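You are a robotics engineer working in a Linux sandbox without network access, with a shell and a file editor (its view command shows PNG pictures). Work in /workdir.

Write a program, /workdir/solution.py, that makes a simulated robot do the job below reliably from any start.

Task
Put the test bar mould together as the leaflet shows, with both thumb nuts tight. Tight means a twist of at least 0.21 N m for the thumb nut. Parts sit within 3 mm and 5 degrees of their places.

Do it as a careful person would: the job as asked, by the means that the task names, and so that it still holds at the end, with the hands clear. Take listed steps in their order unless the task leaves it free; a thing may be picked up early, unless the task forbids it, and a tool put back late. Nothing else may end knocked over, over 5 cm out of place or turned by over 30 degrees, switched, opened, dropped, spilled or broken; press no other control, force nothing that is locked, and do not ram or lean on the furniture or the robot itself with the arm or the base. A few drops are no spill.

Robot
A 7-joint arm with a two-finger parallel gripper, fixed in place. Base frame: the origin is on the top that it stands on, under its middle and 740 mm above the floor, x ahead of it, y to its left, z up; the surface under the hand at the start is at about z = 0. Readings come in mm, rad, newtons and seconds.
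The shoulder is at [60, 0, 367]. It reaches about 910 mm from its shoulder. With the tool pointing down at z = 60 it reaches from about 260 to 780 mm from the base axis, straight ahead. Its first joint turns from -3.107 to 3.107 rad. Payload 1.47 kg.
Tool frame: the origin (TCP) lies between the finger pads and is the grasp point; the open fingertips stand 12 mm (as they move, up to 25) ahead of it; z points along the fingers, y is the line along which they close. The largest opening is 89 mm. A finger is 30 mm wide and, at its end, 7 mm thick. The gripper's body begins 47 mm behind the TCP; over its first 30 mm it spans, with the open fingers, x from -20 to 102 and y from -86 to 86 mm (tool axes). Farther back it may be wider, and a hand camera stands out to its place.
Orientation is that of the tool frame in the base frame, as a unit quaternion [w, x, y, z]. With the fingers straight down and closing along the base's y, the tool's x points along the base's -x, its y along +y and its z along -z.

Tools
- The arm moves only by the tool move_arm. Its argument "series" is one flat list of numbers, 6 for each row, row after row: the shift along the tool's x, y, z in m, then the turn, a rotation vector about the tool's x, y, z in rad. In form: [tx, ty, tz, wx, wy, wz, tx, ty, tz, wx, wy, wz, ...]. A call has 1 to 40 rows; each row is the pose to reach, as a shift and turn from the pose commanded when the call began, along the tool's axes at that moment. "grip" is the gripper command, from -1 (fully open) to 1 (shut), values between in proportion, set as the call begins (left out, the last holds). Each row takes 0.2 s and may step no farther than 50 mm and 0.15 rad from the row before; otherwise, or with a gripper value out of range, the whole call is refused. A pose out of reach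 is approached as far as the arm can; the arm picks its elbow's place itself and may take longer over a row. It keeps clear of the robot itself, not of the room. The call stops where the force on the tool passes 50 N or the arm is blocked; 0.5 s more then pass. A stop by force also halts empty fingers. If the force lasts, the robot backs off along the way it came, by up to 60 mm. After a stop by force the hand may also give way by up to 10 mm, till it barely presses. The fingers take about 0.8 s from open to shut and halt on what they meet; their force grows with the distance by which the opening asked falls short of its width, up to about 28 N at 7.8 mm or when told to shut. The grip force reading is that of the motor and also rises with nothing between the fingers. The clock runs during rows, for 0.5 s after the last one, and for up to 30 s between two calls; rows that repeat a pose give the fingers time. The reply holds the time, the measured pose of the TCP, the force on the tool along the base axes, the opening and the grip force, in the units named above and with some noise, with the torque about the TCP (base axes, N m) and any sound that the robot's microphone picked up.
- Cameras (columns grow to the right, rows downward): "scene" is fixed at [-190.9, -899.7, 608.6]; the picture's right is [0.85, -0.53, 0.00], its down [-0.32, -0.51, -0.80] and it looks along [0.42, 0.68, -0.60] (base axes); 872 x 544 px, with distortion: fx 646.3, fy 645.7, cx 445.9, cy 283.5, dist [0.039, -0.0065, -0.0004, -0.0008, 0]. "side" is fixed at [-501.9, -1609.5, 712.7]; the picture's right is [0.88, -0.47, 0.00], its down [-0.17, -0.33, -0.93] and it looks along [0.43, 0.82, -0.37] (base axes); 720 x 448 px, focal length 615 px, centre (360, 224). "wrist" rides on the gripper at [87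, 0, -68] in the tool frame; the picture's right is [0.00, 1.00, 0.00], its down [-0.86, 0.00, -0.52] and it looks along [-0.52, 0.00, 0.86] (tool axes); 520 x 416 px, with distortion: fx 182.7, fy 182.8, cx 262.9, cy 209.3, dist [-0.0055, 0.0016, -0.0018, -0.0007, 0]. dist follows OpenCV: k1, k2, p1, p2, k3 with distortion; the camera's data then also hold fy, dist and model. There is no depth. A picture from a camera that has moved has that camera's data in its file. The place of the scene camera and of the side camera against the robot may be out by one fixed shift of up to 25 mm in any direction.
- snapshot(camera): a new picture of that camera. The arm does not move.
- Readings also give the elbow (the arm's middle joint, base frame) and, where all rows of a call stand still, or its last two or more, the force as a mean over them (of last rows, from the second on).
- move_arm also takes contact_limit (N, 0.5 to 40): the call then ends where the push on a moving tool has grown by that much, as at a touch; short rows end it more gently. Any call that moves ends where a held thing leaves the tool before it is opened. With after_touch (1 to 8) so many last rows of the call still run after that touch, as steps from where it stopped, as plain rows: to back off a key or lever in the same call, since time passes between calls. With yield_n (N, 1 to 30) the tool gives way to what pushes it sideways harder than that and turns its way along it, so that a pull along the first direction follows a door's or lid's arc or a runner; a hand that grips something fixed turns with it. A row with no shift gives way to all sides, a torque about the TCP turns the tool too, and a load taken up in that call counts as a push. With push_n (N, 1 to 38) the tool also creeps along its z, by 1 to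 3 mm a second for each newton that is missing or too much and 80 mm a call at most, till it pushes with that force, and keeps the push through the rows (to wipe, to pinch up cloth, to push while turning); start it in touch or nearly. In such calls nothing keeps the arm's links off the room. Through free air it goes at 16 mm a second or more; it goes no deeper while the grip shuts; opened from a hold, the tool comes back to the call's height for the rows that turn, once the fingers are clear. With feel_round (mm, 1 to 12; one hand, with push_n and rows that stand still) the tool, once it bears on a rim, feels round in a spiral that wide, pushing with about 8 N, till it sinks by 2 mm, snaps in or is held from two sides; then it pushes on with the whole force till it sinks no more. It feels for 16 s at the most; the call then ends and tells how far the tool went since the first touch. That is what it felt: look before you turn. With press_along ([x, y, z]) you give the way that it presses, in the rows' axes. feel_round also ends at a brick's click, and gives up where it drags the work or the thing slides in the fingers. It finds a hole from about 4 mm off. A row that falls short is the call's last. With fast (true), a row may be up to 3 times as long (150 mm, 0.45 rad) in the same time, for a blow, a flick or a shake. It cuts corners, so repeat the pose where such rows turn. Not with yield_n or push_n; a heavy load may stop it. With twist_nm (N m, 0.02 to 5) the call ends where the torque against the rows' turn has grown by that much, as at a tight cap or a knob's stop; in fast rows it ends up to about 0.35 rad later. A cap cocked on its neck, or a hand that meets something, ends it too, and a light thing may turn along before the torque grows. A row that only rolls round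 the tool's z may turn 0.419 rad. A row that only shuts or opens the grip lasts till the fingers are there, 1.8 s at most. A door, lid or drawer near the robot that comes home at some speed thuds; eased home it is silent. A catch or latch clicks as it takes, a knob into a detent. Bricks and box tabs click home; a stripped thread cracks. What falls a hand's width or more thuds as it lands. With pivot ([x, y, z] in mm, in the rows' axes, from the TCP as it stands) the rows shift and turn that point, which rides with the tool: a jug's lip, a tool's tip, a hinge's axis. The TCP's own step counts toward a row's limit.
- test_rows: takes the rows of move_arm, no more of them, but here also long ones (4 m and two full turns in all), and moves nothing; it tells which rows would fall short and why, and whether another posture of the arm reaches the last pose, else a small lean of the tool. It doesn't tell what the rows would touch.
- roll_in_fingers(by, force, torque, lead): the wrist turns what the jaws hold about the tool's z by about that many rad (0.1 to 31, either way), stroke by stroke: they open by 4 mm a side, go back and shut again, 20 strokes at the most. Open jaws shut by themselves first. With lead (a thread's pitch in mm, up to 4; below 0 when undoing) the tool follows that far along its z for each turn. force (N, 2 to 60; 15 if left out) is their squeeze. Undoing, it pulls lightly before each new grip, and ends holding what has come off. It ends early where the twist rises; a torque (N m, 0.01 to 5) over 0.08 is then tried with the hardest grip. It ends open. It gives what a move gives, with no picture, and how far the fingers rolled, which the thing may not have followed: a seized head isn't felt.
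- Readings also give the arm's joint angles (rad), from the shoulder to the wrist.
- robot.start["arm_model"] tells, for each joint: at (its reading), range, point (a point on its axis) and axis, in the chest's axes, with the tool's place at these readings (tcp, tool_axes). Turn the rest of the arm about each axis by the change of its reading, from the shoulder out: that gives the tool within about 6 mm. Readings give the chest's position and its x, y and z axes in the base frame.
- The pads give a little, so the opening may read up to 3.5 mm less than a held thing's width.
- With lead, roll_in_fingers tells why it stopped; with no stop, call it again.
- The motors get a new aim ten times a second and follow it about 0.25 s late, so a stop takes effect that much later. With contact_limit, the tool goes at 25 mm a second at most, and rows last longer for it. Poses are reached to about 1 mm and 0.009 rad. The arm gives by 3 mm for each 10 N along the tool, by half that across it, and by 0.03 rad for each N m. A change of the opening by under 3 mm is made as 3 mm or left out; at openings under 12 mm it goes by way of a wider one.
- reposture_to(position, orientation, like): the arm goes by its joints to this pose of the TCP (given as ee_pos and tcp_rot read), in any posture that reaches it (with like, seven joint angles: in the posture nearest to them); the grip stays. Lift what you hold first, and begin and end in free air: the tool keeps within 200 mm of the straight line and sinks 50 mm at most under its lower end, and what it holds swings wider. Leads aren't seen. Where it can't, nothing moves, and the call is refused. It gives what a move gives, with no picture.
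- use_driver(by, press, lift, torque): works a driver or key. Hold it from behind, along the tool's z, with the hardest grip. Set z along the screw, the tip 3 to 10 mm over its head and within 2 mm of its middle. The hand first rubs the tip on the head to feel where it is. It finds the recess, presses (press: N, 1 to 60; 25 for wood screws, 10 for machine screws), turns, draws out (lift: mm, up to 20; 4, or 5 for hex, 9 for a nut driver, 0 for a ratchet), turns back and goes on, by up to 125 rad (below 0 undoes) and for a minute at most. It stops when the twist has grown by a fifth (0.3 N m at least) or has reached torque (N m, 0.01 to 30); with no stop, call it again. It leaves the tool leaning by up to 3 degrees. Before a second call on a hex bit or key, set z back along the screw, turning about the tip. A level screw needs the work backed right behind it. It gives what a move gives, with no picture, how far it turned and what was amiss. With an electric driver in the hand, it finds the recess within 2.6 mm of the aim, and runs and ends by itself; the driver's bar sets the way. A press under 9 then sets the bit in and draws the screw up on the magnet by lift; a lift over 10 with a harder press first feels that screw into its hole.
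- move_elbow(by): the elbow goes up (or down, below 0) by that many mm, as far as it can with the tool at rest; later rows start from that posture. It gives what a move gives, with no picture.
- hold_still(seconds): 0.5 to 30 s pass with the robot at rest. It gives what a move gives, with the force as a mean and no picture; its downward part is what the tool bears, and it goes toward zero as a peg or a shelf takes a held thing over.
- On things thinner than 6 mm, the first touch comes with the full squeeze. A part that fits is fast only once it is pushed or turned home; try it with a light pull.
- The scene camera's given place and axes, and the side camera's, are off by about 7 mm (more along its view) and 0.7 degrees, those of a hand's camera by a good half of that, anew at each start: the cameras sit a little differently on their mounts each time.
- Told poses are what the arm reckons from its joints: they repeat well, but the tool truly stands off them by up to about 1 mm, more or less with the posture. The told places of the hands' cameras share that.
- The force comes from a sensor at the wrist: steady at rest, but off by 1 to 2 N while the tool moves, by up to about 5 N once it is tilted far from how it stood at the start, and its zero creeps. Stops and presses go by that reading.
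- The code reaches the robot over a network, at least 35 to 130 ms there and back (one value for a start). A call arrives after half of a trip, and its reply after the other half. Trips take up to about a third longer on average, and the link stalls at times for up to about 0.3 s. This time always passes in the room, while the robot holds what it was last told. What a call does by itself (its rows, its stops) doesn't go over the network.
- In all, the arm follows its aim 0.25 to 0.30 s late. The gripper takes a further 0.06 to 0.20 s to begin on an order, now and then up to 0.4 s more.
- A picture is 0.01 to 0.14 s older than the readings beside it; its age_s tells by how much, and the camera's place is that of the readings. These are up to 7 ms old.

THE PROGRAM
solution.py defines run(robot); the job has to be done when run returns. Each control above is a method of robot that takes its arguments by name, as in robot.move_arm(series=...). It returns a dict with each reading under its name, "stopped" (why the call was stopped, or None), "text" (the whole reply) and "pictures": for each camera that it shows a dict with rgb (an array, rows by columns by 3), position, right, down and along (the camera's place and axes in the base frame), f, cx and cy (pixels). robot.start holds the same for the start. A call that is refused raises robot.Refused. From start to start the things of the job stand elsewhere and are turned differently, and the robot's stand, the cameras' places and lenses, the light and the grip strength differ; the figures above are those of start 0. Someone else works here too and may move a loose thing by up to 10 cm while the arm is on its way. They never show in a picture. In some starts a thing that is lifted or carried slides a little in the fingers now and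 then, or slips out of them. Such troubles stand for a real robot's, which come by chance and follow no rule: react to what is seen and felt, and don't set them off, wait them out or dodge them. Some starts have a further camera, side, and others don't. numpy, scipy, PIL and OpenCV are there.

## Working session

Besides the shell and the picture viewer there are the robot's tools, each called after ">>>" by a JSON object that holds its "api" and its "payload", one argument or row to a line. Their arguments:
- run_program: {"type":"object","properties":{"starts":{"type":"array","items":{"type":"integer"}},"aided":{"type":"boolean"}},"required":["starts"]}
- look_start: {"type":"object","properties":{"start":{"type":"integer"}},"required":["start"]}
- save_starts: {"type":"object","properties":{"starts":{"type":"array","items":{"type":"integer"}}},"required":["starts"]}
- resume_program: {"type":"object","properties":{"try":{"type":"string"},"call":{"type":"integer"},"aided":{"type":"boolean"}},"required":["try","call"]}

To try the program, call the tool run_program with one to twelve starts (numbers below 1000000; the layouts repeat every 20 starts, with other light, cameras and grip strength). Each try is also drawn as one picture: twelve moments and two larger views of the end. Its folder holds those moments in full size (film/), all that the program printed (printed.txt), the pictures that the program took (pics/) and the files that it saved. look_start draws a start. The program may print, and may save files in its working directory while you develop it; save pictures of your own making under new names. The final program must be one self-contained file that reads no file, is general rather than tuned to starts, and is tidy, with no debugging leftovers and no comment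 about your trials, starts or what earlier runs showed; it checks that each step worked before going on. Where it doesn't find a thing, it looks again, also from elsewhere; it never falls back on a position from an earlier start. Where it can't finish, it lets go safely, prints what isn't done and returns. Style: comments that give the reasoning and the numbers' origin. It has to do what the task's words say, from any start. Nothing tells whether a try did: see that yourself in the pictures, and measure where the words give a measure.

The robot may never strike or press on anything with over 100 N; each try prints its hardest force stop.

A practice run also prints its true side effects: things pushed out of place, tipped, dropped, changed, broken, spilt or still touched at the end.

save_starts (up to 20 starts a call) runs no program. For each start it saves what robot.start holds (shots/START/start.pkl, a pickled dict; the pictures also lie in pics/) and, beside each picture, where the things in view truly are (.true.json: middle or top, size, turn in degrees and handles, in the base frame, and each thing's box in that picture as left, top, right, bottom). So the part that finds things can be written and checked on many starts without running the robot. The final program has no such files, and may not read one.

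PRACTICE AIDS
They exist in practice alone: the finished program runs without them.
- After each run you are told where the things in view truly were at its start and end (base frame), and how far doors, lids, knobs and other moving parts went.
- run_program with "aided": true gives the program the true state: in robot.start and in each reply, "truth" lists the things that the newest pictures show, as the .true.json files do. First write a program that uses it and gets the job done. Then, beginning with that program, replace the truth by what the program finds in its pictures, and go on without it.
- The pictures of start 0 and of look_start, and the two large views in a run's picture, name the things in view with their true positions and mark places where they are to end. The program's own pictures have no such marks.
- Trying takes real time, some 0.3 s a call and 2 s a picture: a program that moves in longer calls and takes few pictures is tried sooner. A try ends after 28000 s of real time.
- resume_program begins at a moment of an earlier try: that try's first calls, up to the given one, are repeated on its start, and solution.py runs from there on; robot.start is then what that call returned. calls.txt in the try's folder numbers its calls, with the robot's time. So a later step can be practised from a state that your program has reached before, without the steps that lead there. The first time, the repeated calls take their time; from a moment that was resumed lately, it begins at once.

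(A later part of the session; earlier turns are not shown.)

>>> {"api": "run_program", "payload": {
  "starts": [7,5,14,4],
  "aided": true
}}

```text
start 7: the program crashed; ended at 623 s after 460 calls; force stops 0; side effects: none; picture: runs/025_start7/film.png
truly, at the start (base frame, mm): slotted end bar middle [201.0, 229.0, 11.0], turned -85.0 degrees; clamp strap middle [236.0, 371.0, 5.0], turned -82.0 degrees; slotted end bar middle [204.0, 306.0, 11.0], turned -86.0 degrees; clamp strap middle [165.0, 439.0, 5.0], turned -96.0 degrees; divider strip middle [247.0, -137.0, 23.0], turned -130.0 degrees; divider strip middle [272.0, -157.0, 23.0], turned -130.0 degrees; divider strip middle [296.0, -178.0, 23.0], turned -130.0 degrees; divider strip middle [321.0, -198.0, 23.0], turned -130.0 degrees; divider strip middle [345.0, -219.0, 23.0], turned -130.0 degrees; stop block middle [134.0, -262.0, 19.0], turned -124.0 degrees; stop block middle [121.0, -318.0, 19.0], turned -93.0 degrees; stop block middle [187.0, -319.0, 19.0], turned -94.0 degrees; thumb nut middle [107.0, -372.0, 9.0], turned -114.0 degrees; thumb nut middle [224.0, -405.0, 9.0], turned -64.0 degrees; leaflet middle [514.0, -75.0, 133.0], turned -91.0 degrees; divider holder middle [296.0, -178.0, 10.0], turned -130.0 degrees
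truly, at the end (base frame, mm): slotted end bar middle [238.0, 131.0, 29.0], turned 87.0 degrees; clamp strap middle [229.0, -23.0, 45.0], turned -93.0 degrees; slotted end bar middle [229.0, -23.0, 29.0], turned -93.0 degrees; clamp strap middle [239.0, 131.0, 45.0], turned -93.0 degrees; divider strip middle [286.0, 52.0, 29.0], turned -93.0 degrees; divider strip middle [234.0, 55.0, 29.0], turned -93.0 degrees; divider strip middle [182.0, 58.0, 29.0], turned 87.0 degrees; divider strip middle [260.0, 54.0, 29.0], turned -93.0 degrees; divider strip middle [208.0, 57.0, 29.0], turned -93.0 degrees; stop block middle [248.0, 63.0, 37.0], turned -93.0 degrees; stop block middle [193.0, 17.0, 37.0], turned -3.0 degrees; stop block middle [220.0, 40.0, 37.0], turned -4.0 degrees; thumb nut middle [107.0, -372.0, 9.0], turned -114.0 degrees; thumb nut middle [229.0, -22.0, 64.0], turned 58.0 degrees; mould base plate middle [234.0, 54.0, 33.0], turned -94.0 degrees; divider holder middle [296.0, -178.0, 10.0], turned -130.0 degrees
Trying again: the divider did not go in
Traceback (most recent call last):
  File "solution.py", line 1511, in run
    job.assemble()
    ~~~~~~~~~~~~^^
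  File "solution.py", line 1504, in assemble
    self.tighten(seat)
    ~~~~~~~~~~~~^^^^^^
  File "solution.py", line 1479, in tighten
    arm.go(shifted(target, z=-min(THREAD_LENGTH, rolled / (2 * PI) * THREAD_PITCH)), posture)
    ~~~~~~^^^^^^^^^^^^^^^^^^^^^^^^^^^^^^^^^^^^^^^^^^^^^^^^^^^^^^^^^^^^^^^^^^^^^^^^^^^^^^^^^^^
  File "solution.py", line 447, in go
    self.read(self.robot.reposture_to(position=goal[:3, 3].tolist(), orientation=turn.tolist(),
              ~~~~~~~~~~~~~~~~~~~~~~~^^^^^^^^^^^^^^^^^^^^^^^^^^^^^^^^^^^^^^^^^^^^^^^^^^^^^^^^^^
  File "solution.py", line 1529, in f
    try: out = getattr(s.r, n)(**k)
               ~~~~~~~~~~~~~~~^^^^^
Refused: it found no way there; nothing moved

start 5: the program ran to its end; ended at 960 s after 513 calls; force stops 0; side effects: none; picture: runs/025_start5/film.png
truly, at the start (base frame, mm): slotted end bar middle [692.0, -320.0, 11.0], turned -180.0 degrees; clamp strap middle [758.0, -130.0, 5.0], turned 150.0 degrees; slotted end bar middle [775.0, -309.0, 11.0], turned -173.0 degrees; clamp strap middle [870.0, -105.0, 5.0], turned 162.0 degrees; divider strip middle [322.0, -263.0, 23.0], turned -164.0 degrees; divider strip middle [331.0, -294.0, 23.0], turned -164.0 degrees; divider strip middle [340.0, -325.0, 23.0], turned -164.0 degrees; divider strip middle [348.0, -355.0, 23.0], turned -164.0 degrees; divider strip middle [357.0, -386.0, 23.0], turned -164.0 degrees; stop block middle [185.0, -157.0, 19.0], turned -176.0 degrees; stop block middle [281.0, -157.0, 19.0], turned -169.0 degrees; stop block middle [192.0, -231.0, 19.0], turned 173.0 degrees; thumb nut middle [93.0, -315.0, 9.0], turned -156.0 degrees; thumb nut middle [118.0, -237.0, 9.0], turned 158.0 degrees; divider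 holder middle [340.0, -325.0, 10.0], turned -164.0 degrees
truly, at the end (base frame, mm): slotted end bar middle [473.0, -240.0, 29.0], turned 180.0 degrees; clamp strap middle [474.0, -239.0, 45.0], turned -180.0 degrees; slotted end bar middle [627.0, -241.0, 29.0], turned 0.0 degrees; clamp strap middle [627.0, -240.0, 45.0], turned -180.0 degrees; divider strip middle [551.0, -214.0, 29.0], turned 180.0 degrees; divider strip middle [551.0, -293.0, 29.0], turned 0.0 degrees; divider strip middle [551.0, -267.0, 29.0], turned 0.0 degrees; divider strip middle [550.0, -240.0, 29.0], turned 180.0 degrees; divider strip middle [551.0, -189.0, 29.0], turned 0.0 degrees; stop block middle [560.0, -253.0, 37.0], turned 0.0 degrees; stop block middle [536.0, -227.0, 37.0], turned -90.0 degrees; stop block middle [509.0, -202.0, 37.0], turned -90.0 degrees; thumb nut middle [473.0, -240.0, 59.0], turned 14.0 degrees; thumb nut middle [627.0, -240.0, 59.0], turned 167.0 degrees; mould base plate middle [550.0, -240.0, 33.0], turned 180.0 degrees; divider holder middle [340.0, -324.0, 10.0], turned -164.0 degrees
Trying again: a part is no longer where it was
Done.

start 14: the program ran to its end; ended at 199 s after 141 calls; force stops 0; side effects: mould comb0 is still touched; picture: runs/025_start14/film.png
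truly, at the start (base frame, mm): slotted end bar middle [212.0, 110.0, 11.0], turned -85.0 degrees; clamp strap middle [107.0, 272.0, 5.0], turned -91.0 degrees; slotted end bar middle [334.0, 211.0, 11.0], turned -87.0 degrees; clamp strap middle [279.0, 382.0, 5.0], turned -71.0 degrees; divider strip middle [97.0, -271.0, 23.0], turned -107.0 degrees; divider strip middle [128.0, -280.0, 23.0], turned -107.0 degrees; divider strip middle [158.0, -289.0, 23.0], turned -107.0 degrees; divider strip middle [189.0, -299.0, 23.0], turned -107.0 degrees; divider strip middle [220.0, -308.0, 23.0], turned -107.0 degrees; stop block middle [258.0, -451.0, 19.0], turned -131.0 degrees; stop block middle [286.0, -330.0, 19.0], turned -93.0 degrees; stop block middle [301.0, -440.0, 19.0], turned -67.0 degrees; thumb nut middle [173.0, -459.0, 9.0], turned -99.0 degrees; thumb nut middle [348.0, -448.0, 9.0], turned -67.0 degrees; leaflet middle [471.0, -172.0, 133.0], turned -94.0 degrees; mould base plate middle [240.0, -50.0, 33.0], turned -90.0 degrees
truly, at the end (base frame, mm): slotted end bar middle [239.0, 27.0, 94.0], turned 90.0 degrees; clamp strap middle [107.0, 272.0, 5.0], turned -91.0 degrees; slotted end bar middle [240.0, -127.0, 29.0], turned -90.0 degrees; clamp strap middle [279.0, 382.0, 5.0], turned -71.0 degrees; divider strip middle [97.0, -271.0, 23.0], turned -107.0 degrees; divider strip middle [128.0, -280.0, 23.0], turned -107.0 degrees; divider strip middle [158.0, -289.0, 23.0], turned -107.0 degrees; divider strip middle [189.0, -299.0, 23.0], turned -107.0 degrees; divider strip middle [220.0, -308.0, 23.0], turned -107.0 degrees; stop block middle [258.0, -451.0, 19.0], turned -131.0 degrees; stop block middle [286.0, -330.0, 19.0],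 turned -93.0 degrees; stop block middle [301.0, -440.0, 19.0], turned -67.0 degrees; thumb nut middle [173.0, -459.0, 9.0], turned -99.0 degrees; thumb nut middle [348.0, -448.0, 9.0], turned -67.0 degrees; mould base plate middle [240.0, -50.0, 33.0], turned -90.0 degrees; leaflet middle [471.0, -172.0, 133.0], turned -94.0 degrees
Trying again: no clear way to [229.  27. 123.]
Trying again: no clear way to [229.  27. 123.]
Trying again: no clear way to [229.  27. 123.]
Trying again: no clear way to [229.  27. 123.]
Trying again: no clear way to [229.  27. 123.]
Trying again: no clear way to [229.  27. 123.]
Not done: a end bar could not be put in

start 4: the program crashed; ended at 119 s after 76 calls; force stops 0; side effects: mould comb1 is still touched; picture: runs/025_start4/film.png
truly, at the start (base frame, mm): slotted end bar middle [312.0, 6.0, 11.0], turned -101.0 degrees; clamp strap middle [214.0, 175.0, 5.0], turned -89.0 degrees; slotted end bar middle [241.0, 94.0, 11.0], turned -75.0 degrees; clamp strap middle [124.0, 260.0, 5.0], turned -104.0 degrees; divider strip middle [273.0, -381.0, 23.0], turned -85.0 degrees; divider strip middle [305.0, -378.0, 23.0], turned -85.0 degrees; divider strip middle [337.0, -376.0, 23.0], turned -85.0 degrees; divider strip middle [369.0, -373.0, 23.0], turned -85.0 degrees; divider strip middle [401.0, -370.0, 23.0], turned -85.0 degrees; stop block middle [153.0, -511.0, 19.0], turned -63.0 degrees; stop block middle [222.0, -522.0, 19.0], turned -99.0 degrees; stop block middle [203.0, -447.0, 19.0], turned -104.0 degrees; thumb nut middle [44.0, -527.0, 9.0], turned -123.0 degrees; thumb nut middle [331.0, -560.0, 9.0], turned -93.0 degrees; leaflet middle [561.0, -135.0, 133.0], turned -90.0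 degrees; mould base plate middle [240.0, -150.0, 33.0], turned -90.0 degrees
truly, at the end (base frame, mm): slotted end bar middle [239.0, -226.0, 29.0], turned -90.0 degrees; clamp strap middle [214.0, 175.0, 5.0], turned -89.0 degrees; slotted end bar middle [259.0, -166.0, 95.0], turned 90.0 degrees; clamp strap middle [124.0, 260.0, 5.0], turned -104.0 degrees; divider strip middle [273.0, -381.0, 23.0], turned -85.0 degrees; divider strip middle [305.0, -378.0, 23.0], turned -85.0 degrees; divider strip middle [337.0, -376.0, 23.0], turned -85.0 degrees; divider strip middle [369.0, -373.0, 23.0], turned -85.0 degrees; divider strip middle [401.0, -370.0, 23.0], turned -85.0 degrees; stop block middle [153.0, -511.0, 19.0], turned -63.0 degrees; stop block middle [222.0, -522.0, 19.0], turned -99.0 degrees; stop block middle [203.0, -447.0, 19.0], turned -104.0 degrees; thumb nut middle [44.0, -527.0, 9.0], turned -123.0 degrees; thumb nut middle [331.0, -560.0, 9.0], turned -93.0 degrees; mould base plate middle [240.0, -150.0, 33.0], turned -90.0 degrees; divider holder middle [337.0, -376.0, 10.0], turned -85.0 degrees
("solution.py")["run"](Robot())
  File "solution.py", line 1511, in run
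    job.assemble()
    ~~~~~~~~~~~~^^
  File "solution.py", line 1502, in assemble
    self.fill(shape, seat)
    ~~~~~~~~~^^^^^^^^^^^^^
  File "solution.py", line 1440, in fill
    self.insert(goal)
    ~~~~~~~~~~~^^^^^^
  File "solution.py", line 1320, in insert
    plate = self.approach(goal, self.hold, views)
  File "solution.py", line 1313, in approach
    self.travel(plate @ goal @ (self.hold if self.held else hold))
    ~~~~~~~~~~~^^^^^^^^^^^^^^^^^^^^^^^^^^^^^^^^^^^^^^^^^^^^^^^^^^^
  File "solution.py", line 1228, in travel
    self.arm.travel(at_height(tool, self.carried(), CARRY), self.load(), self.scene.obstacles(self.held),
    ~~~~~~~~~~~~~~~^^^^^^^^^^^^^^^^^^^^^^^^^^^^^^^^^^^^^^^^^^^^^^^^^^^^^^^^^^^^^^^^^^^^^^^^^^^^^^^^^^^^^^
                    tool if descend else None)
                    ^^^^^^^^^^^^^^^^^^^^^^^^^^
  File "solution.py", line 399, in travel
    if arrived or self.take_route(goal, carried, obstacles):
                  ~~~~~~~~~~~~~~~^^^^^^^^^^^^^^^^^^^^^^^^^^
  File "solution.py", line 415, in take_route
    if joints is not None and all(self.hop(point, like, carried, obstacles) for point, like in route):
                              ~~~^^^^^^^^^^^^^^^^^^^^^^^^^^^^^^^^^^^^^^^^^^^^^^^^^^^^^^^^^^^^^^^^^^^^
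  File "solution.py", line 415, in <genexpr>
    if joints is not None and all(self.hop(point, like, carried, obstacles) for point, like in route):
                                  ~~~~~~~~^^^^^^^^^^^^^^^^^^^^^^^^^^^^^^^^^
  File "solution.py", line 424, in hop
    self.follow(sweep(start, posture))
    ~~~~~~~~~~~^^^^^^^^^^^^^^^^^^^^^^^
  File "solution.py", line 443, in follow
    self.go(tools[k], path[k])
    ~~~~~~~^^^^^^^^^^^^^^^^^^^
  File "solution.py", line 447, in go
    self.read(self.robot.reposture_to(position=goal[:3, 3].tolist(), orientation=turn.tolist(),
              ~~~~~~~~~~~~~~~~~~~~~~~^^^^^^^^^^^^^^^^^^^^^^^^^^^^^^^^^^^^^^^^^^^^^^^^^^^^^^^^^^
                                      like=posture.tolist()))
                                      ^^^^^^^^^^^^^^^^^^^^^^
  File "solution.py", line 1531, in f
    s.refs += 1; s.refs < 8 and print('REF', *([np.round(k['position']), np.round(k['like'], 1), np.round(s.last['joint angles'], 1)] if 'like' in k else [n, str(e)[:200]])); raise
                                                                                                          ~~~~~~^^^^^^^^^^^^^^^^
KeyError: 'joint angles'
```

```bash
cd /workdir; ls; wc -l src/*.py dev_run.py; cat dev_run.py; cat build.sh
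```

```text
__pycache__
ba0.npy
ba0.py
ba1.py
ba2.py
base1.py
build.sh
cam.py
core.py
dev_run.py
dev_survey.py
dev_x.py
fake.py
kin.py
lib0.py
mont.py
o1.txt
o2.txt
pics
pidx.py
runs
shots
solution.py
src
start0
t1.pkl
t1.py
t10.py
t11.py
t12.py
t13.py
t14.py
t15.py
t16.py
t17.py
t18.py
t19.py
t2.py
t3.py
t4.py
t5.py
t6.py
t7.py
t8.py
t9.py
tab.py
v
  135 src/a_geom.py
  316 src/b_robot.py
  143 src/c_parts.py
  243 src/d_see.py
  243 src/e_scene.py
  111 src/f_plan.py
  324 src/g_job.py
   36 dev_run.py
 1551 total

import pickle, base64
STATE = None
import builtins, io
def print(*a, **k):
    f = io.StringIO(); builtins.print(*a, **k, file=f); t = f.getvalue()
    open('log.txt', 'a').write(t)
    if t.startswith(('Trying', 'Not', 'Done', '!')): builtins.print(t[:150].rstrip())
class Counted:
    refs = 0
    def __init__(s, r): s.r, s.start, s.Refused, s.time, s.truth = r, r.start, r.Refused, r.start['time_s'], {}; s.last = r.start
    def __getattr__(s, n):
        def f(**k):
            try: out = getattr(s.r, n)(**k)
            except s.Refused as e:
                s.refs += 1; s.refs < 8 and print('REF', *([np.round(k['position']), np.round(k['like'], 1), np.round(s.last['joint angles'], 1)] if 'like' in k else [n, str(e)[:200]])); raise
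            s.time = out.get('time_s', s.time); s.last = out
            return out
        return f
SH = {s.name: s for s in (PLATE, BAR, STRAP, DIVIDER, BLOCK, NUT, HOLDER, LEAFLET)}
def dump(job, tag=''):
    sc = job.scene; d = lambda p: p and (p.shape.name, p.at)
    pickle.dump(dict(m=sc.mount, t=sc.told_mount, one=[d(p) for p in (sc.plate, sc.leaflet, sc.holder, job.held)], loose=[d(p) for p in sc.loose],
                     placed=[(k.name, a) for k, a in sc.placed], aim=job.arm.aim, fp=sc.first_places, hold=job.hold), open('state_%.1f.pkl' % job.robot.time, 'wb'))
    print('== %s @%.1f' % (tag, job.robot.time), job.robot.refs or ''); job.robot.refs = 0
def restore(job):
    s = pickle.loads(base64.b64decode(STATE)); sc = job.scene; u = lambda p: p and Part(SH[p[0]], p[1])
    sc.mount, sc.told_mount, job.arm.aim, job.hold = s['m'], s['t'], s['aim'], s['hold']
    sc.plate, sc.leaflet, sc.holder, job.held = map(u, s['one']); sc.loose = [u(p) for p in s['loose']]; [sc.place(SH[k], a) for k, a in s['placed']]
    job.grasp = job.hold; sc.survey = lambda: None; sc.first_places = s.get('fp', []); sc.last_seen = sc.plate.at[:3, 3]
_Job = Job
def Job(robot):
    if STATE: robot.start.setdefault('arm_model', {'range': RANGE})
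    job = _Job(Counted(robot))
    if STATE: restore(job)
    return job
#!/bin/bash
# usage: build.sh [-r TRY TIME] [extra dev files]   development build
R=""; if [ "$1" == "-r" ]; then R=$2; T=$3; shift 3; fi
cat src/[a-y]_*.py dev_run.py > solution.py
if [ -n "$R" ]; then python3 - "$R" "$T" >> solution.py <<'P'
import sys,base64,pickle,glob,numpy as np
r=glob.glob('runs/%s*'%sys.argv[1])[0]
print('STATE = %r'%base64.b64encode(open('%s/state_%s.pkl'%(r,sys.argv[2]),'rb').read()))
print('RANGE = %r'%np.array(pickle.load(open('shots/0/start.pkl','rb'))['arm_model']['range']).tolist())
print(r,[l.strip() for l in open(r+'/calls.txt') if abs(float(l.split()[1])-float(sys.argv[2]))<0.11],file=sys.stderr)
P
fi
[ $# -gt 0 ] && cat "$@" >> solution.py; python3 -m py_compile solution.py && wc -l solution.py
```

```bash
cd /workdir; cat src/a_geom.py src/b_robot.py
```

```text
"""Put the test bar mould together in the leaflet's order: end bars, dividers,
stop blocks, clamp straps, thumb nuts.

Every part is found in the hand camera's pictures by fitting its known edges.
Before a part goes in, it and the mould are measured in one picture, so the
errors of arm and camera cancel; it is then lowered under a force limit.
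Lengths are in mm, angles in rad, poses are 4 x 4 matrices in the base frame.
"""
import collections
import contextlib
import copy
import heapq
import itertools
import math

import cv2
import numpy as np
from scipy.spatial.transform import Rotation

PI = math.pi


class Setback(Exception):
    """A step did not work; it can be tried again after a new look."""


# ------------------------------------------------------------------ geometry

def pose(x=0.0, y=0.0, z=0.0, yaw=0.0):
    c, s = math.cos(yaw), math.sin(yaw)
    return np.array([[c, -s, 0, x], [s, c, 0, y], [0, 0, 1, z], [0, 0, 0, 1.0]])


def twist(six):
    """The pose of a shift (first three) and a rotation vector (last three)."""
    out = np.eye(4)
    out[:3, :3] = Rotation.from_rotvec(six[3:]).as_matrix()
    out[:3, 3] = six[:3]
    return out


def untwist(frame):
    return np.r_[frame[:3, 3], Rotation.from_matrix(frame[:3, :3]).as_rotvec()]


def inverse(frame):
    return np.linalg.inv(frame)


def carry(frame, points):
    return np.asarray(points, float) @ frame[:3, :3].T + frame[:3, 3]


def shifted(frame, x=0.0, y=0.0, z=0.0):
    return pose(x, y, z) @ frame


def heading(frame):
    return math.atan2(frame[1, 0], frame[0, 0])


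def levelled(frame):
    return pose(*frame[:3, 3], heading(frame))


def distance(a, b):
    return float(np.linalg.norm(a[:3, 3] - b[:3, 3]))


def angle_between(a, b):
    return float(np.linalg.norm(untwist(inverse(a) @ b)[3:]))


def blend(a, b, share):
    return a @ twist(untwist(inverse(a) @ b) * share)


def pointing_down(x, y, z, yaw, pitch=0.0):
    """Tool pose with the camera towards yaw; pitch above 0 raises the camera
    and swings the fingertips to its side."""
    return pose(x, y, z, yaw) @ np.diag([1.0, -1, -1, 1]) @ twist([0, 0, 0, 0, pitch, 0])


def boxes(*spans):
    """Boxes (x0, x1, y0, y1, z0, z1) as matrices that map the cube [-1, 1]^3
    onto them, so that `frame @ boxes` moves them."""
    spans = np.array(spans, float).reshape(-1, 3, 2)
    out = np.tile(np.eye(4), (len(spans), 1, 1))
    out[:, range(3), range(3)] = np.abs(spans[..., 1] - spans[..., 0]) / 2
    out[:, :3, 3] = spans.mean(2)
    return out


def joined(*groups):
    return np.concatenate([boxes(), *groups])


def clearance(first, second, enough=30.0):
    """The least gap between two sets of boxes, by separating axes."""
    offset = first[:, None, :3, 3] - second[None, :, :3, 3]
    size_a, size_b = (np.linalg.norm(g[:, :3, :3], axis=(1, 2)) for g in (first, second))
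    i, j = np.nonzero(np.linalg.norm(offset, axis=2) < size_a[:, None] + size_b + enough)
    if not len(i):
        return enough
    a, b = first[i, :3, :3].transpose(0, 2, 1), second[j, :3, :3].transpose(0, 2, 1)
    axes = np.concatenate([a, b, np.cross(a[:, :, None], b[:, None]).reshape(-1, 9, 3) + 1e-9], 1)
    axes /= np.linalg.norm(axes, axis=2, keepdims=True)
    reach = np.abs(axes @ np.concatenate([a, b], 1).transpose(0, 2, 1)).sum(2)
    gaps = np.abs(axes @ offset[i, j][..., None])[..., 0] - reach
    return min(enough, float(gaps.max(1).min()))


def hidden(eye, points, solids, spare=1.5):
    """Which points lie behind a box; the last `spare` mm of a sight line are
    left out, so that a box does not hide its own visible edges."""
    if not len(solids) or not len(points):
        return np.zeros(len(points), bool)
    if len(points) > 2000:  # in pieces, to spare memory
        return np.concatenate([hidden(eye, points[k:k + 2000], solids, spare) for k in range(0, len(points), 2000)])
    to_cube = np.linalg.inv(solids)
    sight = points - eye
    start = (to_cube[:, :3, :3] @ eye + to_cube[:, :3, 3])[..., None]
    way = to_cube[:, :3, :3] @ sight.T + 1e-12
    low, high = (-0.995 - start) / way, (0.995 - start) / way
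    enter, leave = np.minimum(low, high).max(1), np.maximum(low, high).min(1)
    return ((enter < leave) & (leave > 0) & (enter < 1 - spare / np.linalg.norm(sight, axis=1))).any(0)


def lowest(solids):
    return float((solids[:, 2, 3] - np.abs(solids[:, 2, :3]).sum(1)).min())



def show(a): return '(%.1f,%.1f,%.1f|%.1f)' % (*a[:3, 3], math.degrees(heading(a)))  #dev
def six(a): return '[%.2f %.2f %.2f|%.3f %.3f %.3f]' % tuple(untwist(a))  #dev

# ----------------------------------------------------------------- the robot

SHOULDER = np.array([60.0, 0.0, 367.0])
# Link lengths as robot.start["arm_model"] gives them: shoulder to elbow, elbow
# to wrist, wrist to TCP, each in the frame of the joint before it.
UPPER_ARM = np.array([52.5, 0.0, 293.0])
FOREARM = np.array([-77.5, 0.0, 342.5])
WRIST_TO_TCP = np.array([-76.0, 0.0, 247.0])
# The stand's slab overhangs the table, and a post rises from its back corner.
SLAB = boxes((-140, 139, -131, 218, 68, 100))
POST_AT = np.array([-105.0, 185.0])
FULL_OPENING = 89.0


def tip_ahead(opening):
    """How far the fingertips stand ahead of the TCP: they swing on 55 mm links,
    from 12 mm when fully open to 25 mm."""
    return math.sqrt(55 ** 2 - (opening / 2 - 9) ** 2) - 30.0


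def hand_boxes(opening):
    """The gripper's outline in the tool frame, as test_rows reckons with it."""
    half, tip = opening / 2, tip_ahead(opening)
    spans = [(-24, 24, -52, 52, -72, -47), (-38, 38, -53, 53, -160, -72),    # body
             (-56, -38, -18, 18, -128, -72), (-48, 48, -48, 48, -295, -160),  # back box, wrist
             (68, 109, -16, 16, -105, -60), (38, 90, -8, 8, -130, -85)]       # camera, stalk
    for side in (-1, 1):
        spans += [(-15, 15, side * half, side * (half + 8), tip - 7, tip),
                  (-15, 15, side * half, side * (half + 13), -10, tip - 7),
                  (-15, 15, side * half, side * (half + 21), -20, -10),
                  (-17, 17, side * half * 0.8, side * (40 + 0.27 * opening), -30, -20),
                  (-17, 17, side * half * 0.6, side * (55 + 0.38 * opening), -100, -30)]
    return boxes(*spans)


def stand_boxes(tool):
    """The slab, and the arm's round column as a box that faces the tool."""
    towards = math.atan2(tool[1, 3], tool[0, 3] - SHOULDER[0])
    return joined(SLAB, pose(*SHOULDER[:2], 0, towards) @ boxes((-60, 66, -52, 52, 100, 440)))


def about(axis, angles):
    """Rotation matrices about y (axis 1) or z (axis 2) for an array of angles."""
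    angles = np.asarray(angles, float)
    i, j = (axis + 1) % 3, (axis + 2) % 3
    out = np.zeros(angles.shape + (3, 3))
    out[..., axis, axis] = 1
    out[..., i, i] = out[..., j, j] = np.cos(angles)
    out[..., j, i] = np.sin(angles)
    out[..., i, j] = -np.sin(angles)
    return out


def forward(q):
    """Tool poses and elbow places for rows of joint angles."""
    upper = about(2, q[:, 0]) @ about(1, q[:, 1]) @ about(2, q[:, 2])
    fore = upper @ about(1, q[:, 3])
    wrist = fore @ about(2, q[:, 4]) @ about(1, q[:, 5])
    elbow = SHOULDER + upper @ UPPER_ARM
    tool = np.tile(np.eye(4), (len(q), 1, 1))
    tool[:, :3, :3] = wrist @ about(2, q[:, 6] + PI)
    tool[:, :3, 3] = elbow + fore @ FOREARM + wrist @ WRIST_TO_TCP
    return tool, elbow


def postures(tool, limits):
    """All postures that reach a tool pose, and a cost for each. The last joint
    is the free one: given its angle, the other six follow in closed form."""
    q7 = np.arange(limits[6, 0], limits[6, 1], 0.02)
    wrist = tool[:3, :3] @ about(2, -q7 - PI)
    span = tool[:3, 3] - wrist @ WRIST_TO_TCP - SHOULDER
    upper_len, fore_len = np.linalg.norm(UPPER_ARM), np.linalg.norm(FOREARM)
    bend = ((span ** 2).sum(1) - upper_len ** 2 - fore_len ** 2) / (2 * upper_len * fore_len)
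    q4 = np.arccos(np.clip(bend, -1, 1)) + math.acos(UPPER_ARM @ FOREARM / (upper_len * fore_len))
    in_fore = about(1, -q4) @ UPPER_ARM + FOREARM
    in_wrist = np.einsum('nij,ni->nj', wrist, span)
    sine = -in_wrist[:, 1] / in_fore[:, 0]
    real = (np.abs(bend) < 1) & (np.abs(sine) < 1)
    found = []
    for q5 in (np.arcsin(np.clip(sine, -1, 1)), PI - np.arcsin(np.clip(sine, -1, 1))):
        q6 = (np.arctan2(in_fore[:, 0] * np.cos(q5), in_fore[:, 2])
              - np.arctan2(in_wrist[:, 0], in_wrist[:, 2]))
        upper = wrist @ about(1, -q6) @ about(2, -q5) @ about(1, -q4)
        for sign in (1, -1):
            found.append(np.c_[np.arctan2(sign * upper[:, 1, 2], sign * upper[:, 0, 2]),
                               sign * np.arccos(np.clip(upper[:, 2, 2], -1, 1)),
                               np.arctan2(sign * upper[:, 2, 1], -sign * upper[:, 2, 0]),
                               q4, q5, q6, q7][real])
    q = (np.concatenate(found) + PI) % (2 * PI) - PI
    room = np.minimum(q - limits[:, 0], limits[:, 1] - q)
    q, room = q[room.min(1) > 0.045], room[room.min(1) > 0.045]
    elbow = forward(q)[1]
    bulge = SHOULDER + 75 * np.c_[-np.sin(q[:, 0]), np.cos(q[:, 0]), np.zeros(len(q))]
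    housing = carry(tool, [(0, 0, z) for z in (-130, -210, -290)])
    to_housing = np.linalg.norm(bulge[:, None] - housing, axis=2).min(1)
    # Wanted: room in every joint, little twist, the shoulder's bulge away from the
    # wrist, and the elbow high, clear of the post and not swung back (a wall may be near).
    cost = (np.maximum(0, 1 - room / [0.3, 0.3, 0.3, 0.15, 0.3, 0.3, 0.35]) ** 2 @ [3, 3, 3, 10, 3, 3, 3]
            + 0.5 * q[:, 2] ** 2 + 0.08 * q[:, 4] ** 2 + (np.maximum(0, 180 - to_housing) / 22) ** 2
            + (np.maximum(0, 430 - elbow[:, 2]) / 70) ** 2
            + (np.maximum(0, 190 - np.linalg.norm(elbow[:, :2] - POST_AT, axis=1)) / 40) ** 2
            + 3 * np.maximum(0, -q[:, 1] - 0.5) ** 2 + 4 * np.maximum(0, 0.45 - q[:, 3]) + 1.5 * (q[:, 5] < 0))
    return q, cost


def sweep(start, end):
    return np.linspace(start, end, int(np.abs(end - start).max() / 0.08) + 3)


def keeps_clear(tools, carried, obstacles):
    """Whether a path of tool poses keeps `carried` (boxes in the tool frame) 8 mm
    off everything, or as far as at its ends, without tipping it much further."""
    gaps = [clearance(tool @ carried, joined(obstacles, stand_boxes(tool)), 9) for tool in tools]
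    lean = np.arccos(np.clip(-tools[:, 2, 2], -1, 1))
    return min(gaps) > min(8, gaps[0] - 1, gaps[-1] - 1) and lean.max() < max(lean[0], lean[-1]) + 0.75


class Arm:
    """Moves in the base frame. `aim` is the pose last commanded, `tool` the one read."""

    def __init__(self, robot):
        self.robot = robot
        self.limits = np.array(robot.start["arm_model"]["range"], float)
        self.read(robot.start)
        self.aim, self.shunned = self.tool, []

    def read(self, reply):
        self.tool = np.eye(4)
        self.tool[:3, :3] = Rotation.from_quat(np.roll(reply["tcp_rot"], -1)).as_matrix()
        self.tool[:3, 3] = reply["ee_pos"]
        self.joints = np.array(reply["joint angles"], float)
        self.force = np.array(reply["force"], float)
        self.torque = np.array(reply["torque"], float)
        self.opening = reply["finger_gap"]
        self.stopped = reply["stopped"]
        self.text = reply["text"]

    def series(self, rows):
        units = [1e-3, 1e-3, 1e-3, 1, 1, 1]
        return [float(v) for row in rows for v in untwist(inverse(self.aim) @ row) * units]

    def move(self, *goals, step=30.0, opening=None, **options):
        """Straight lines through the goals; True if nothing stopped the call."""
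        rows, last = [], self.aim
        for goal in goals:
            count = max(1, math.ceil(max(distance(last, goal) / step, angle_between(last, goal) / 0.13)))
            rows += [blend(last, goal, k / count) for k in range(1, count + 1)]
            last = goal
        if opening is not None:
            options["grip"] = float(np.clip(1 - 2 * opening / FULL_OPENING, -1, 1))
        while rows:
            # A call's rows are turns from its start, so 20 keep well under half a turn.
            now, rows = rows[:20], rows[20:]
            self.read(self.robot.move_arm(series=self.series(now), **options))
            if self.stopped:
                self.aim = self.aim_after_stop(now[-1])
                return False
            self.aim = now[-1]
            # A row that falls short ends the call without a stop.
            if distance(self.aim, self.tool) > 6 or angle_between(self.aim, self.tool) > 0.05:
                print('SHORT', self.text[:300])  #dev
                self.aim = self.tool
                return False
        return True

    def aim_after_stop(self, goal):
        way = goal[:3, 3] - self.aim[:3, 3]
        if "row's line" not in self.stopped or not way.any():
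            return self.tool
        return blend(self.aim, goal, way @ (self.tool[:3, 3] - self.aim[:3, 3]) / (way @ way))

    def grip(self, opening):
        self.move(self.aim, opening=opening)

    def feel(self, radius, push):
        """Press straight down and feel round for a hole."""
        self.read(self.robot.move_arm(series=[0.0] * 18, push_n=push, feel_round=radius,
                                      press_along=(-self.aim[2, :3]).tolist()))
        self.aim = self.tool

    def roll(self, **options):
        """Turn what is between the fingers; gives how far they rolled."""
        reply = self.robot.roll_in_fingers(**options)
        self.read(reply)
        self.aim = self.tool
        return reply["fingers rolled"]

    def free_roll(self, obstacles):
        """The longest range of the last joint that keeps the hand clear. It stays
        well off the joint's ends, where the other joints would join in."""
        q = np.tile(self.joints, (47, 1))
        q[:, 6] = np.linspace(-2.3, 2.3, len(q))
        others, hand = joined(obstacles, stand_boxes(self.tool)), hand_boxes(self.opening)
        clear = [clearance(tool @ hand, others) > 12 for tool in forward(q)[0]]
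        runs = [[angle for angle, _ in run] for free, run in
                itertools.groupby(zip(q[:, 6], clear), key=lambda pair: pair[1]) if free]
        longest = max(runs, key=len, default=[0])
        return longest[0], longest[-1]

    def strain(self, tool):
        """The cost of the best posture for a pose; infinite if out of reach."""
        return postures(tool, self.limits)[1].min(initial=math.inf)

    def can_move(self, *goals):
        """The robot's own word on whether it gets there in straight lines."""
        self.text = self.robot.test_rows(series=self.series(goals))["text"]
        return "every row is in reach" in self.text

    def allows(self, tool):
        """Its word on whether some posture holds this pose clear of itself."""
        return self.can_move(tool) or "another posture" in self.text

    def choices(self, goal):
        """The postures for a pose and their costs, without those that led nowhere."""
        q, cost = postures(goal, self.limits)
        for joints in self.shunned:
            cost[np.abs(q - joints)[:, :6].max(1) < 0.6] += 20
        return q, cost

    def sweeps(self, start, goal, like, carried, obstacles):
        """Postures for `goal` whose joint sweep from `start` is clear, best first;
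        with `like`, those near that posture."""
        q, cost = self.choices(goal)
        for other, weight in ((start, 0.06), (start if like is None else like, 0.03 if like is None else 0.6)):
            cost = cost + weight * ((q - other) ** 2 * [1, 1, 1, 1, 1, 1, 0.3]).sum(1)
        limit = cost.min(initial=math.inf) + 4
        for _ in range(4):
            if not (cost < limit).any():
                return
            best = q[cost.argmin()]
            if keeps_clear(forward(sweep(start, best))[0], carried, obstacles):
                yield best
            cost[np.abs(q - best).max(1) < 0.9] = math.inf

    def routes(self, goal):
        """Routes as lists of (pose, posture to be like), the shortest first. Close to
        its column the arm is folded tight and can't turn the wrist over, so the
        others leave in the present posture and come back in the last one."""
        q, cost = self.choices(goal)
        if not len(q):
            return
        ends, first, last = [self.aim, goal], self.joints, q[cost.argmin()]
        radius = [math.hypot(*(t[:2, 3] - SHOULDER[:2])) for t in ends]
        bearing = [math.atan2(t[1, 3], t[0, 3] - SHOULDER[0]) for t in ends]
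        yield [(goal, None)]
        for lift, least in ((25, 260), (70, 320), (70, 0), (130, 290), (230, 330)):
            way = []
            for share in (0, 0.5, 1):
                point = blend(*ends, share)
                r, b = max(least, np.interp(share, [0, 1], radius)), np.interp(share, [0, 1], bearing)
                point[:3, 3] = SHOULDER[0] + r * math.cos(b), r * math.sin(b), point[2, 3] + lift
                way.append(point)
            out, middle, back, end = zip(way + [goal], (first, None, last, last))
            yield from ([back, end], [out, (goal, None)], [out, back, end], [out, middle, back, end])

    def travel(self, goal, load, obstacles, onward=None):
        """Go through free air, and arrive in a posture from which the arm can go
        straight on to the pose `onward`."""
        carried, self.shunned = joined(hand_boxes(self.opening), load), []
        near = distance(self.aim, goal) < 60 and angle_between(self.aim, goal) < 0.2
        arrived = near and self.slide(goal, carried, obstacles)
        for _ in range(5):
            if arrived or self.take_route(goal, carried, obstacles):
                if onward is None or self.can_move(onward):
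                    return
                print('SHUN', self.joints.round(1), self.text[40:200])  #dev
                self.shunned.append(self.joints)
            else:
                break
            arrived = False
        print('joints', self.joints.round(2))  #dev
        raise Setback("no clear way to %s" % goal[:3, 3].round())

    def take_route(self, goal, carried, obstacles):
        for route in self.routes(goal):
            joints = self.joints
            for point, like in route:
                joints = None if joints is None else next(self.sweeps(joints, point, like, carried, obstacles), None)
            if joints is not None and all(self.hop(point, like, carried, obstacles) for point, like in route):
                return True
        return False

    def hop(self, goal, like, carried, obstacles):
        """Go by the joints where that works, since it resets the posture."""
        start = self.joints
        for posture in self.sweeps(start, goal, like, carried, obstacles):
            with contextlib.suppress(self.robot.Refused):
                self.follow(sweep(start, posture))
                return True
            if self.joints is not start:
                return False
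        return distance(self.aim, goal) < 150 and self.slide(goal, carried, obstacles)

    def slide(self, goal, carried, obstacles):
        """Go in a straight line if that is clear and the robot says that it can."""
        line = np.array([blend(self.aim, goal, share) for share in np.linspace(0, 1, 9)])
        return keeps_clear(line, carried, obstacles) and self.can_move(goal) and self.move(goal)

    def follow(self, path):
        """Go along a sweep in pieces, so that the robot keeps to the way that was
        checked. With a load, it takes no piece that tips the tool by over 0.35 rad."""
        tools = forward(path)[0]
        tipping = np.linalg.norm(np.diff(tools[:, 2, :3], axis=0), axis=1)
        progress = np.cumsum(np.maximum(tipping / 0.3, np.abs(path[1] - path[0]).max() / 2.0))
        count = math.ceil(progress[-1])
        for k in [*np.searchsorted(progress, progress[-1] * np.arange(1, count) / count) + 1, -1]:
            self.go(tools[k], path[k])

    def go(self, goal, posture):
        turn = np.roll(Rotation.from_matrix(goal[:3, :3]).as_quat(), 1)
        self.read(self.robot.reposture_to(position=goal[:3, 3].tolist(), orientation=turn.tolist(),
                                          like=posture.tolist()))
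        self.aim = self.tool if self.stopped else goal
        if self.stopped:
            raise Setback("stopped on the way: %s" % self.stopped)
```

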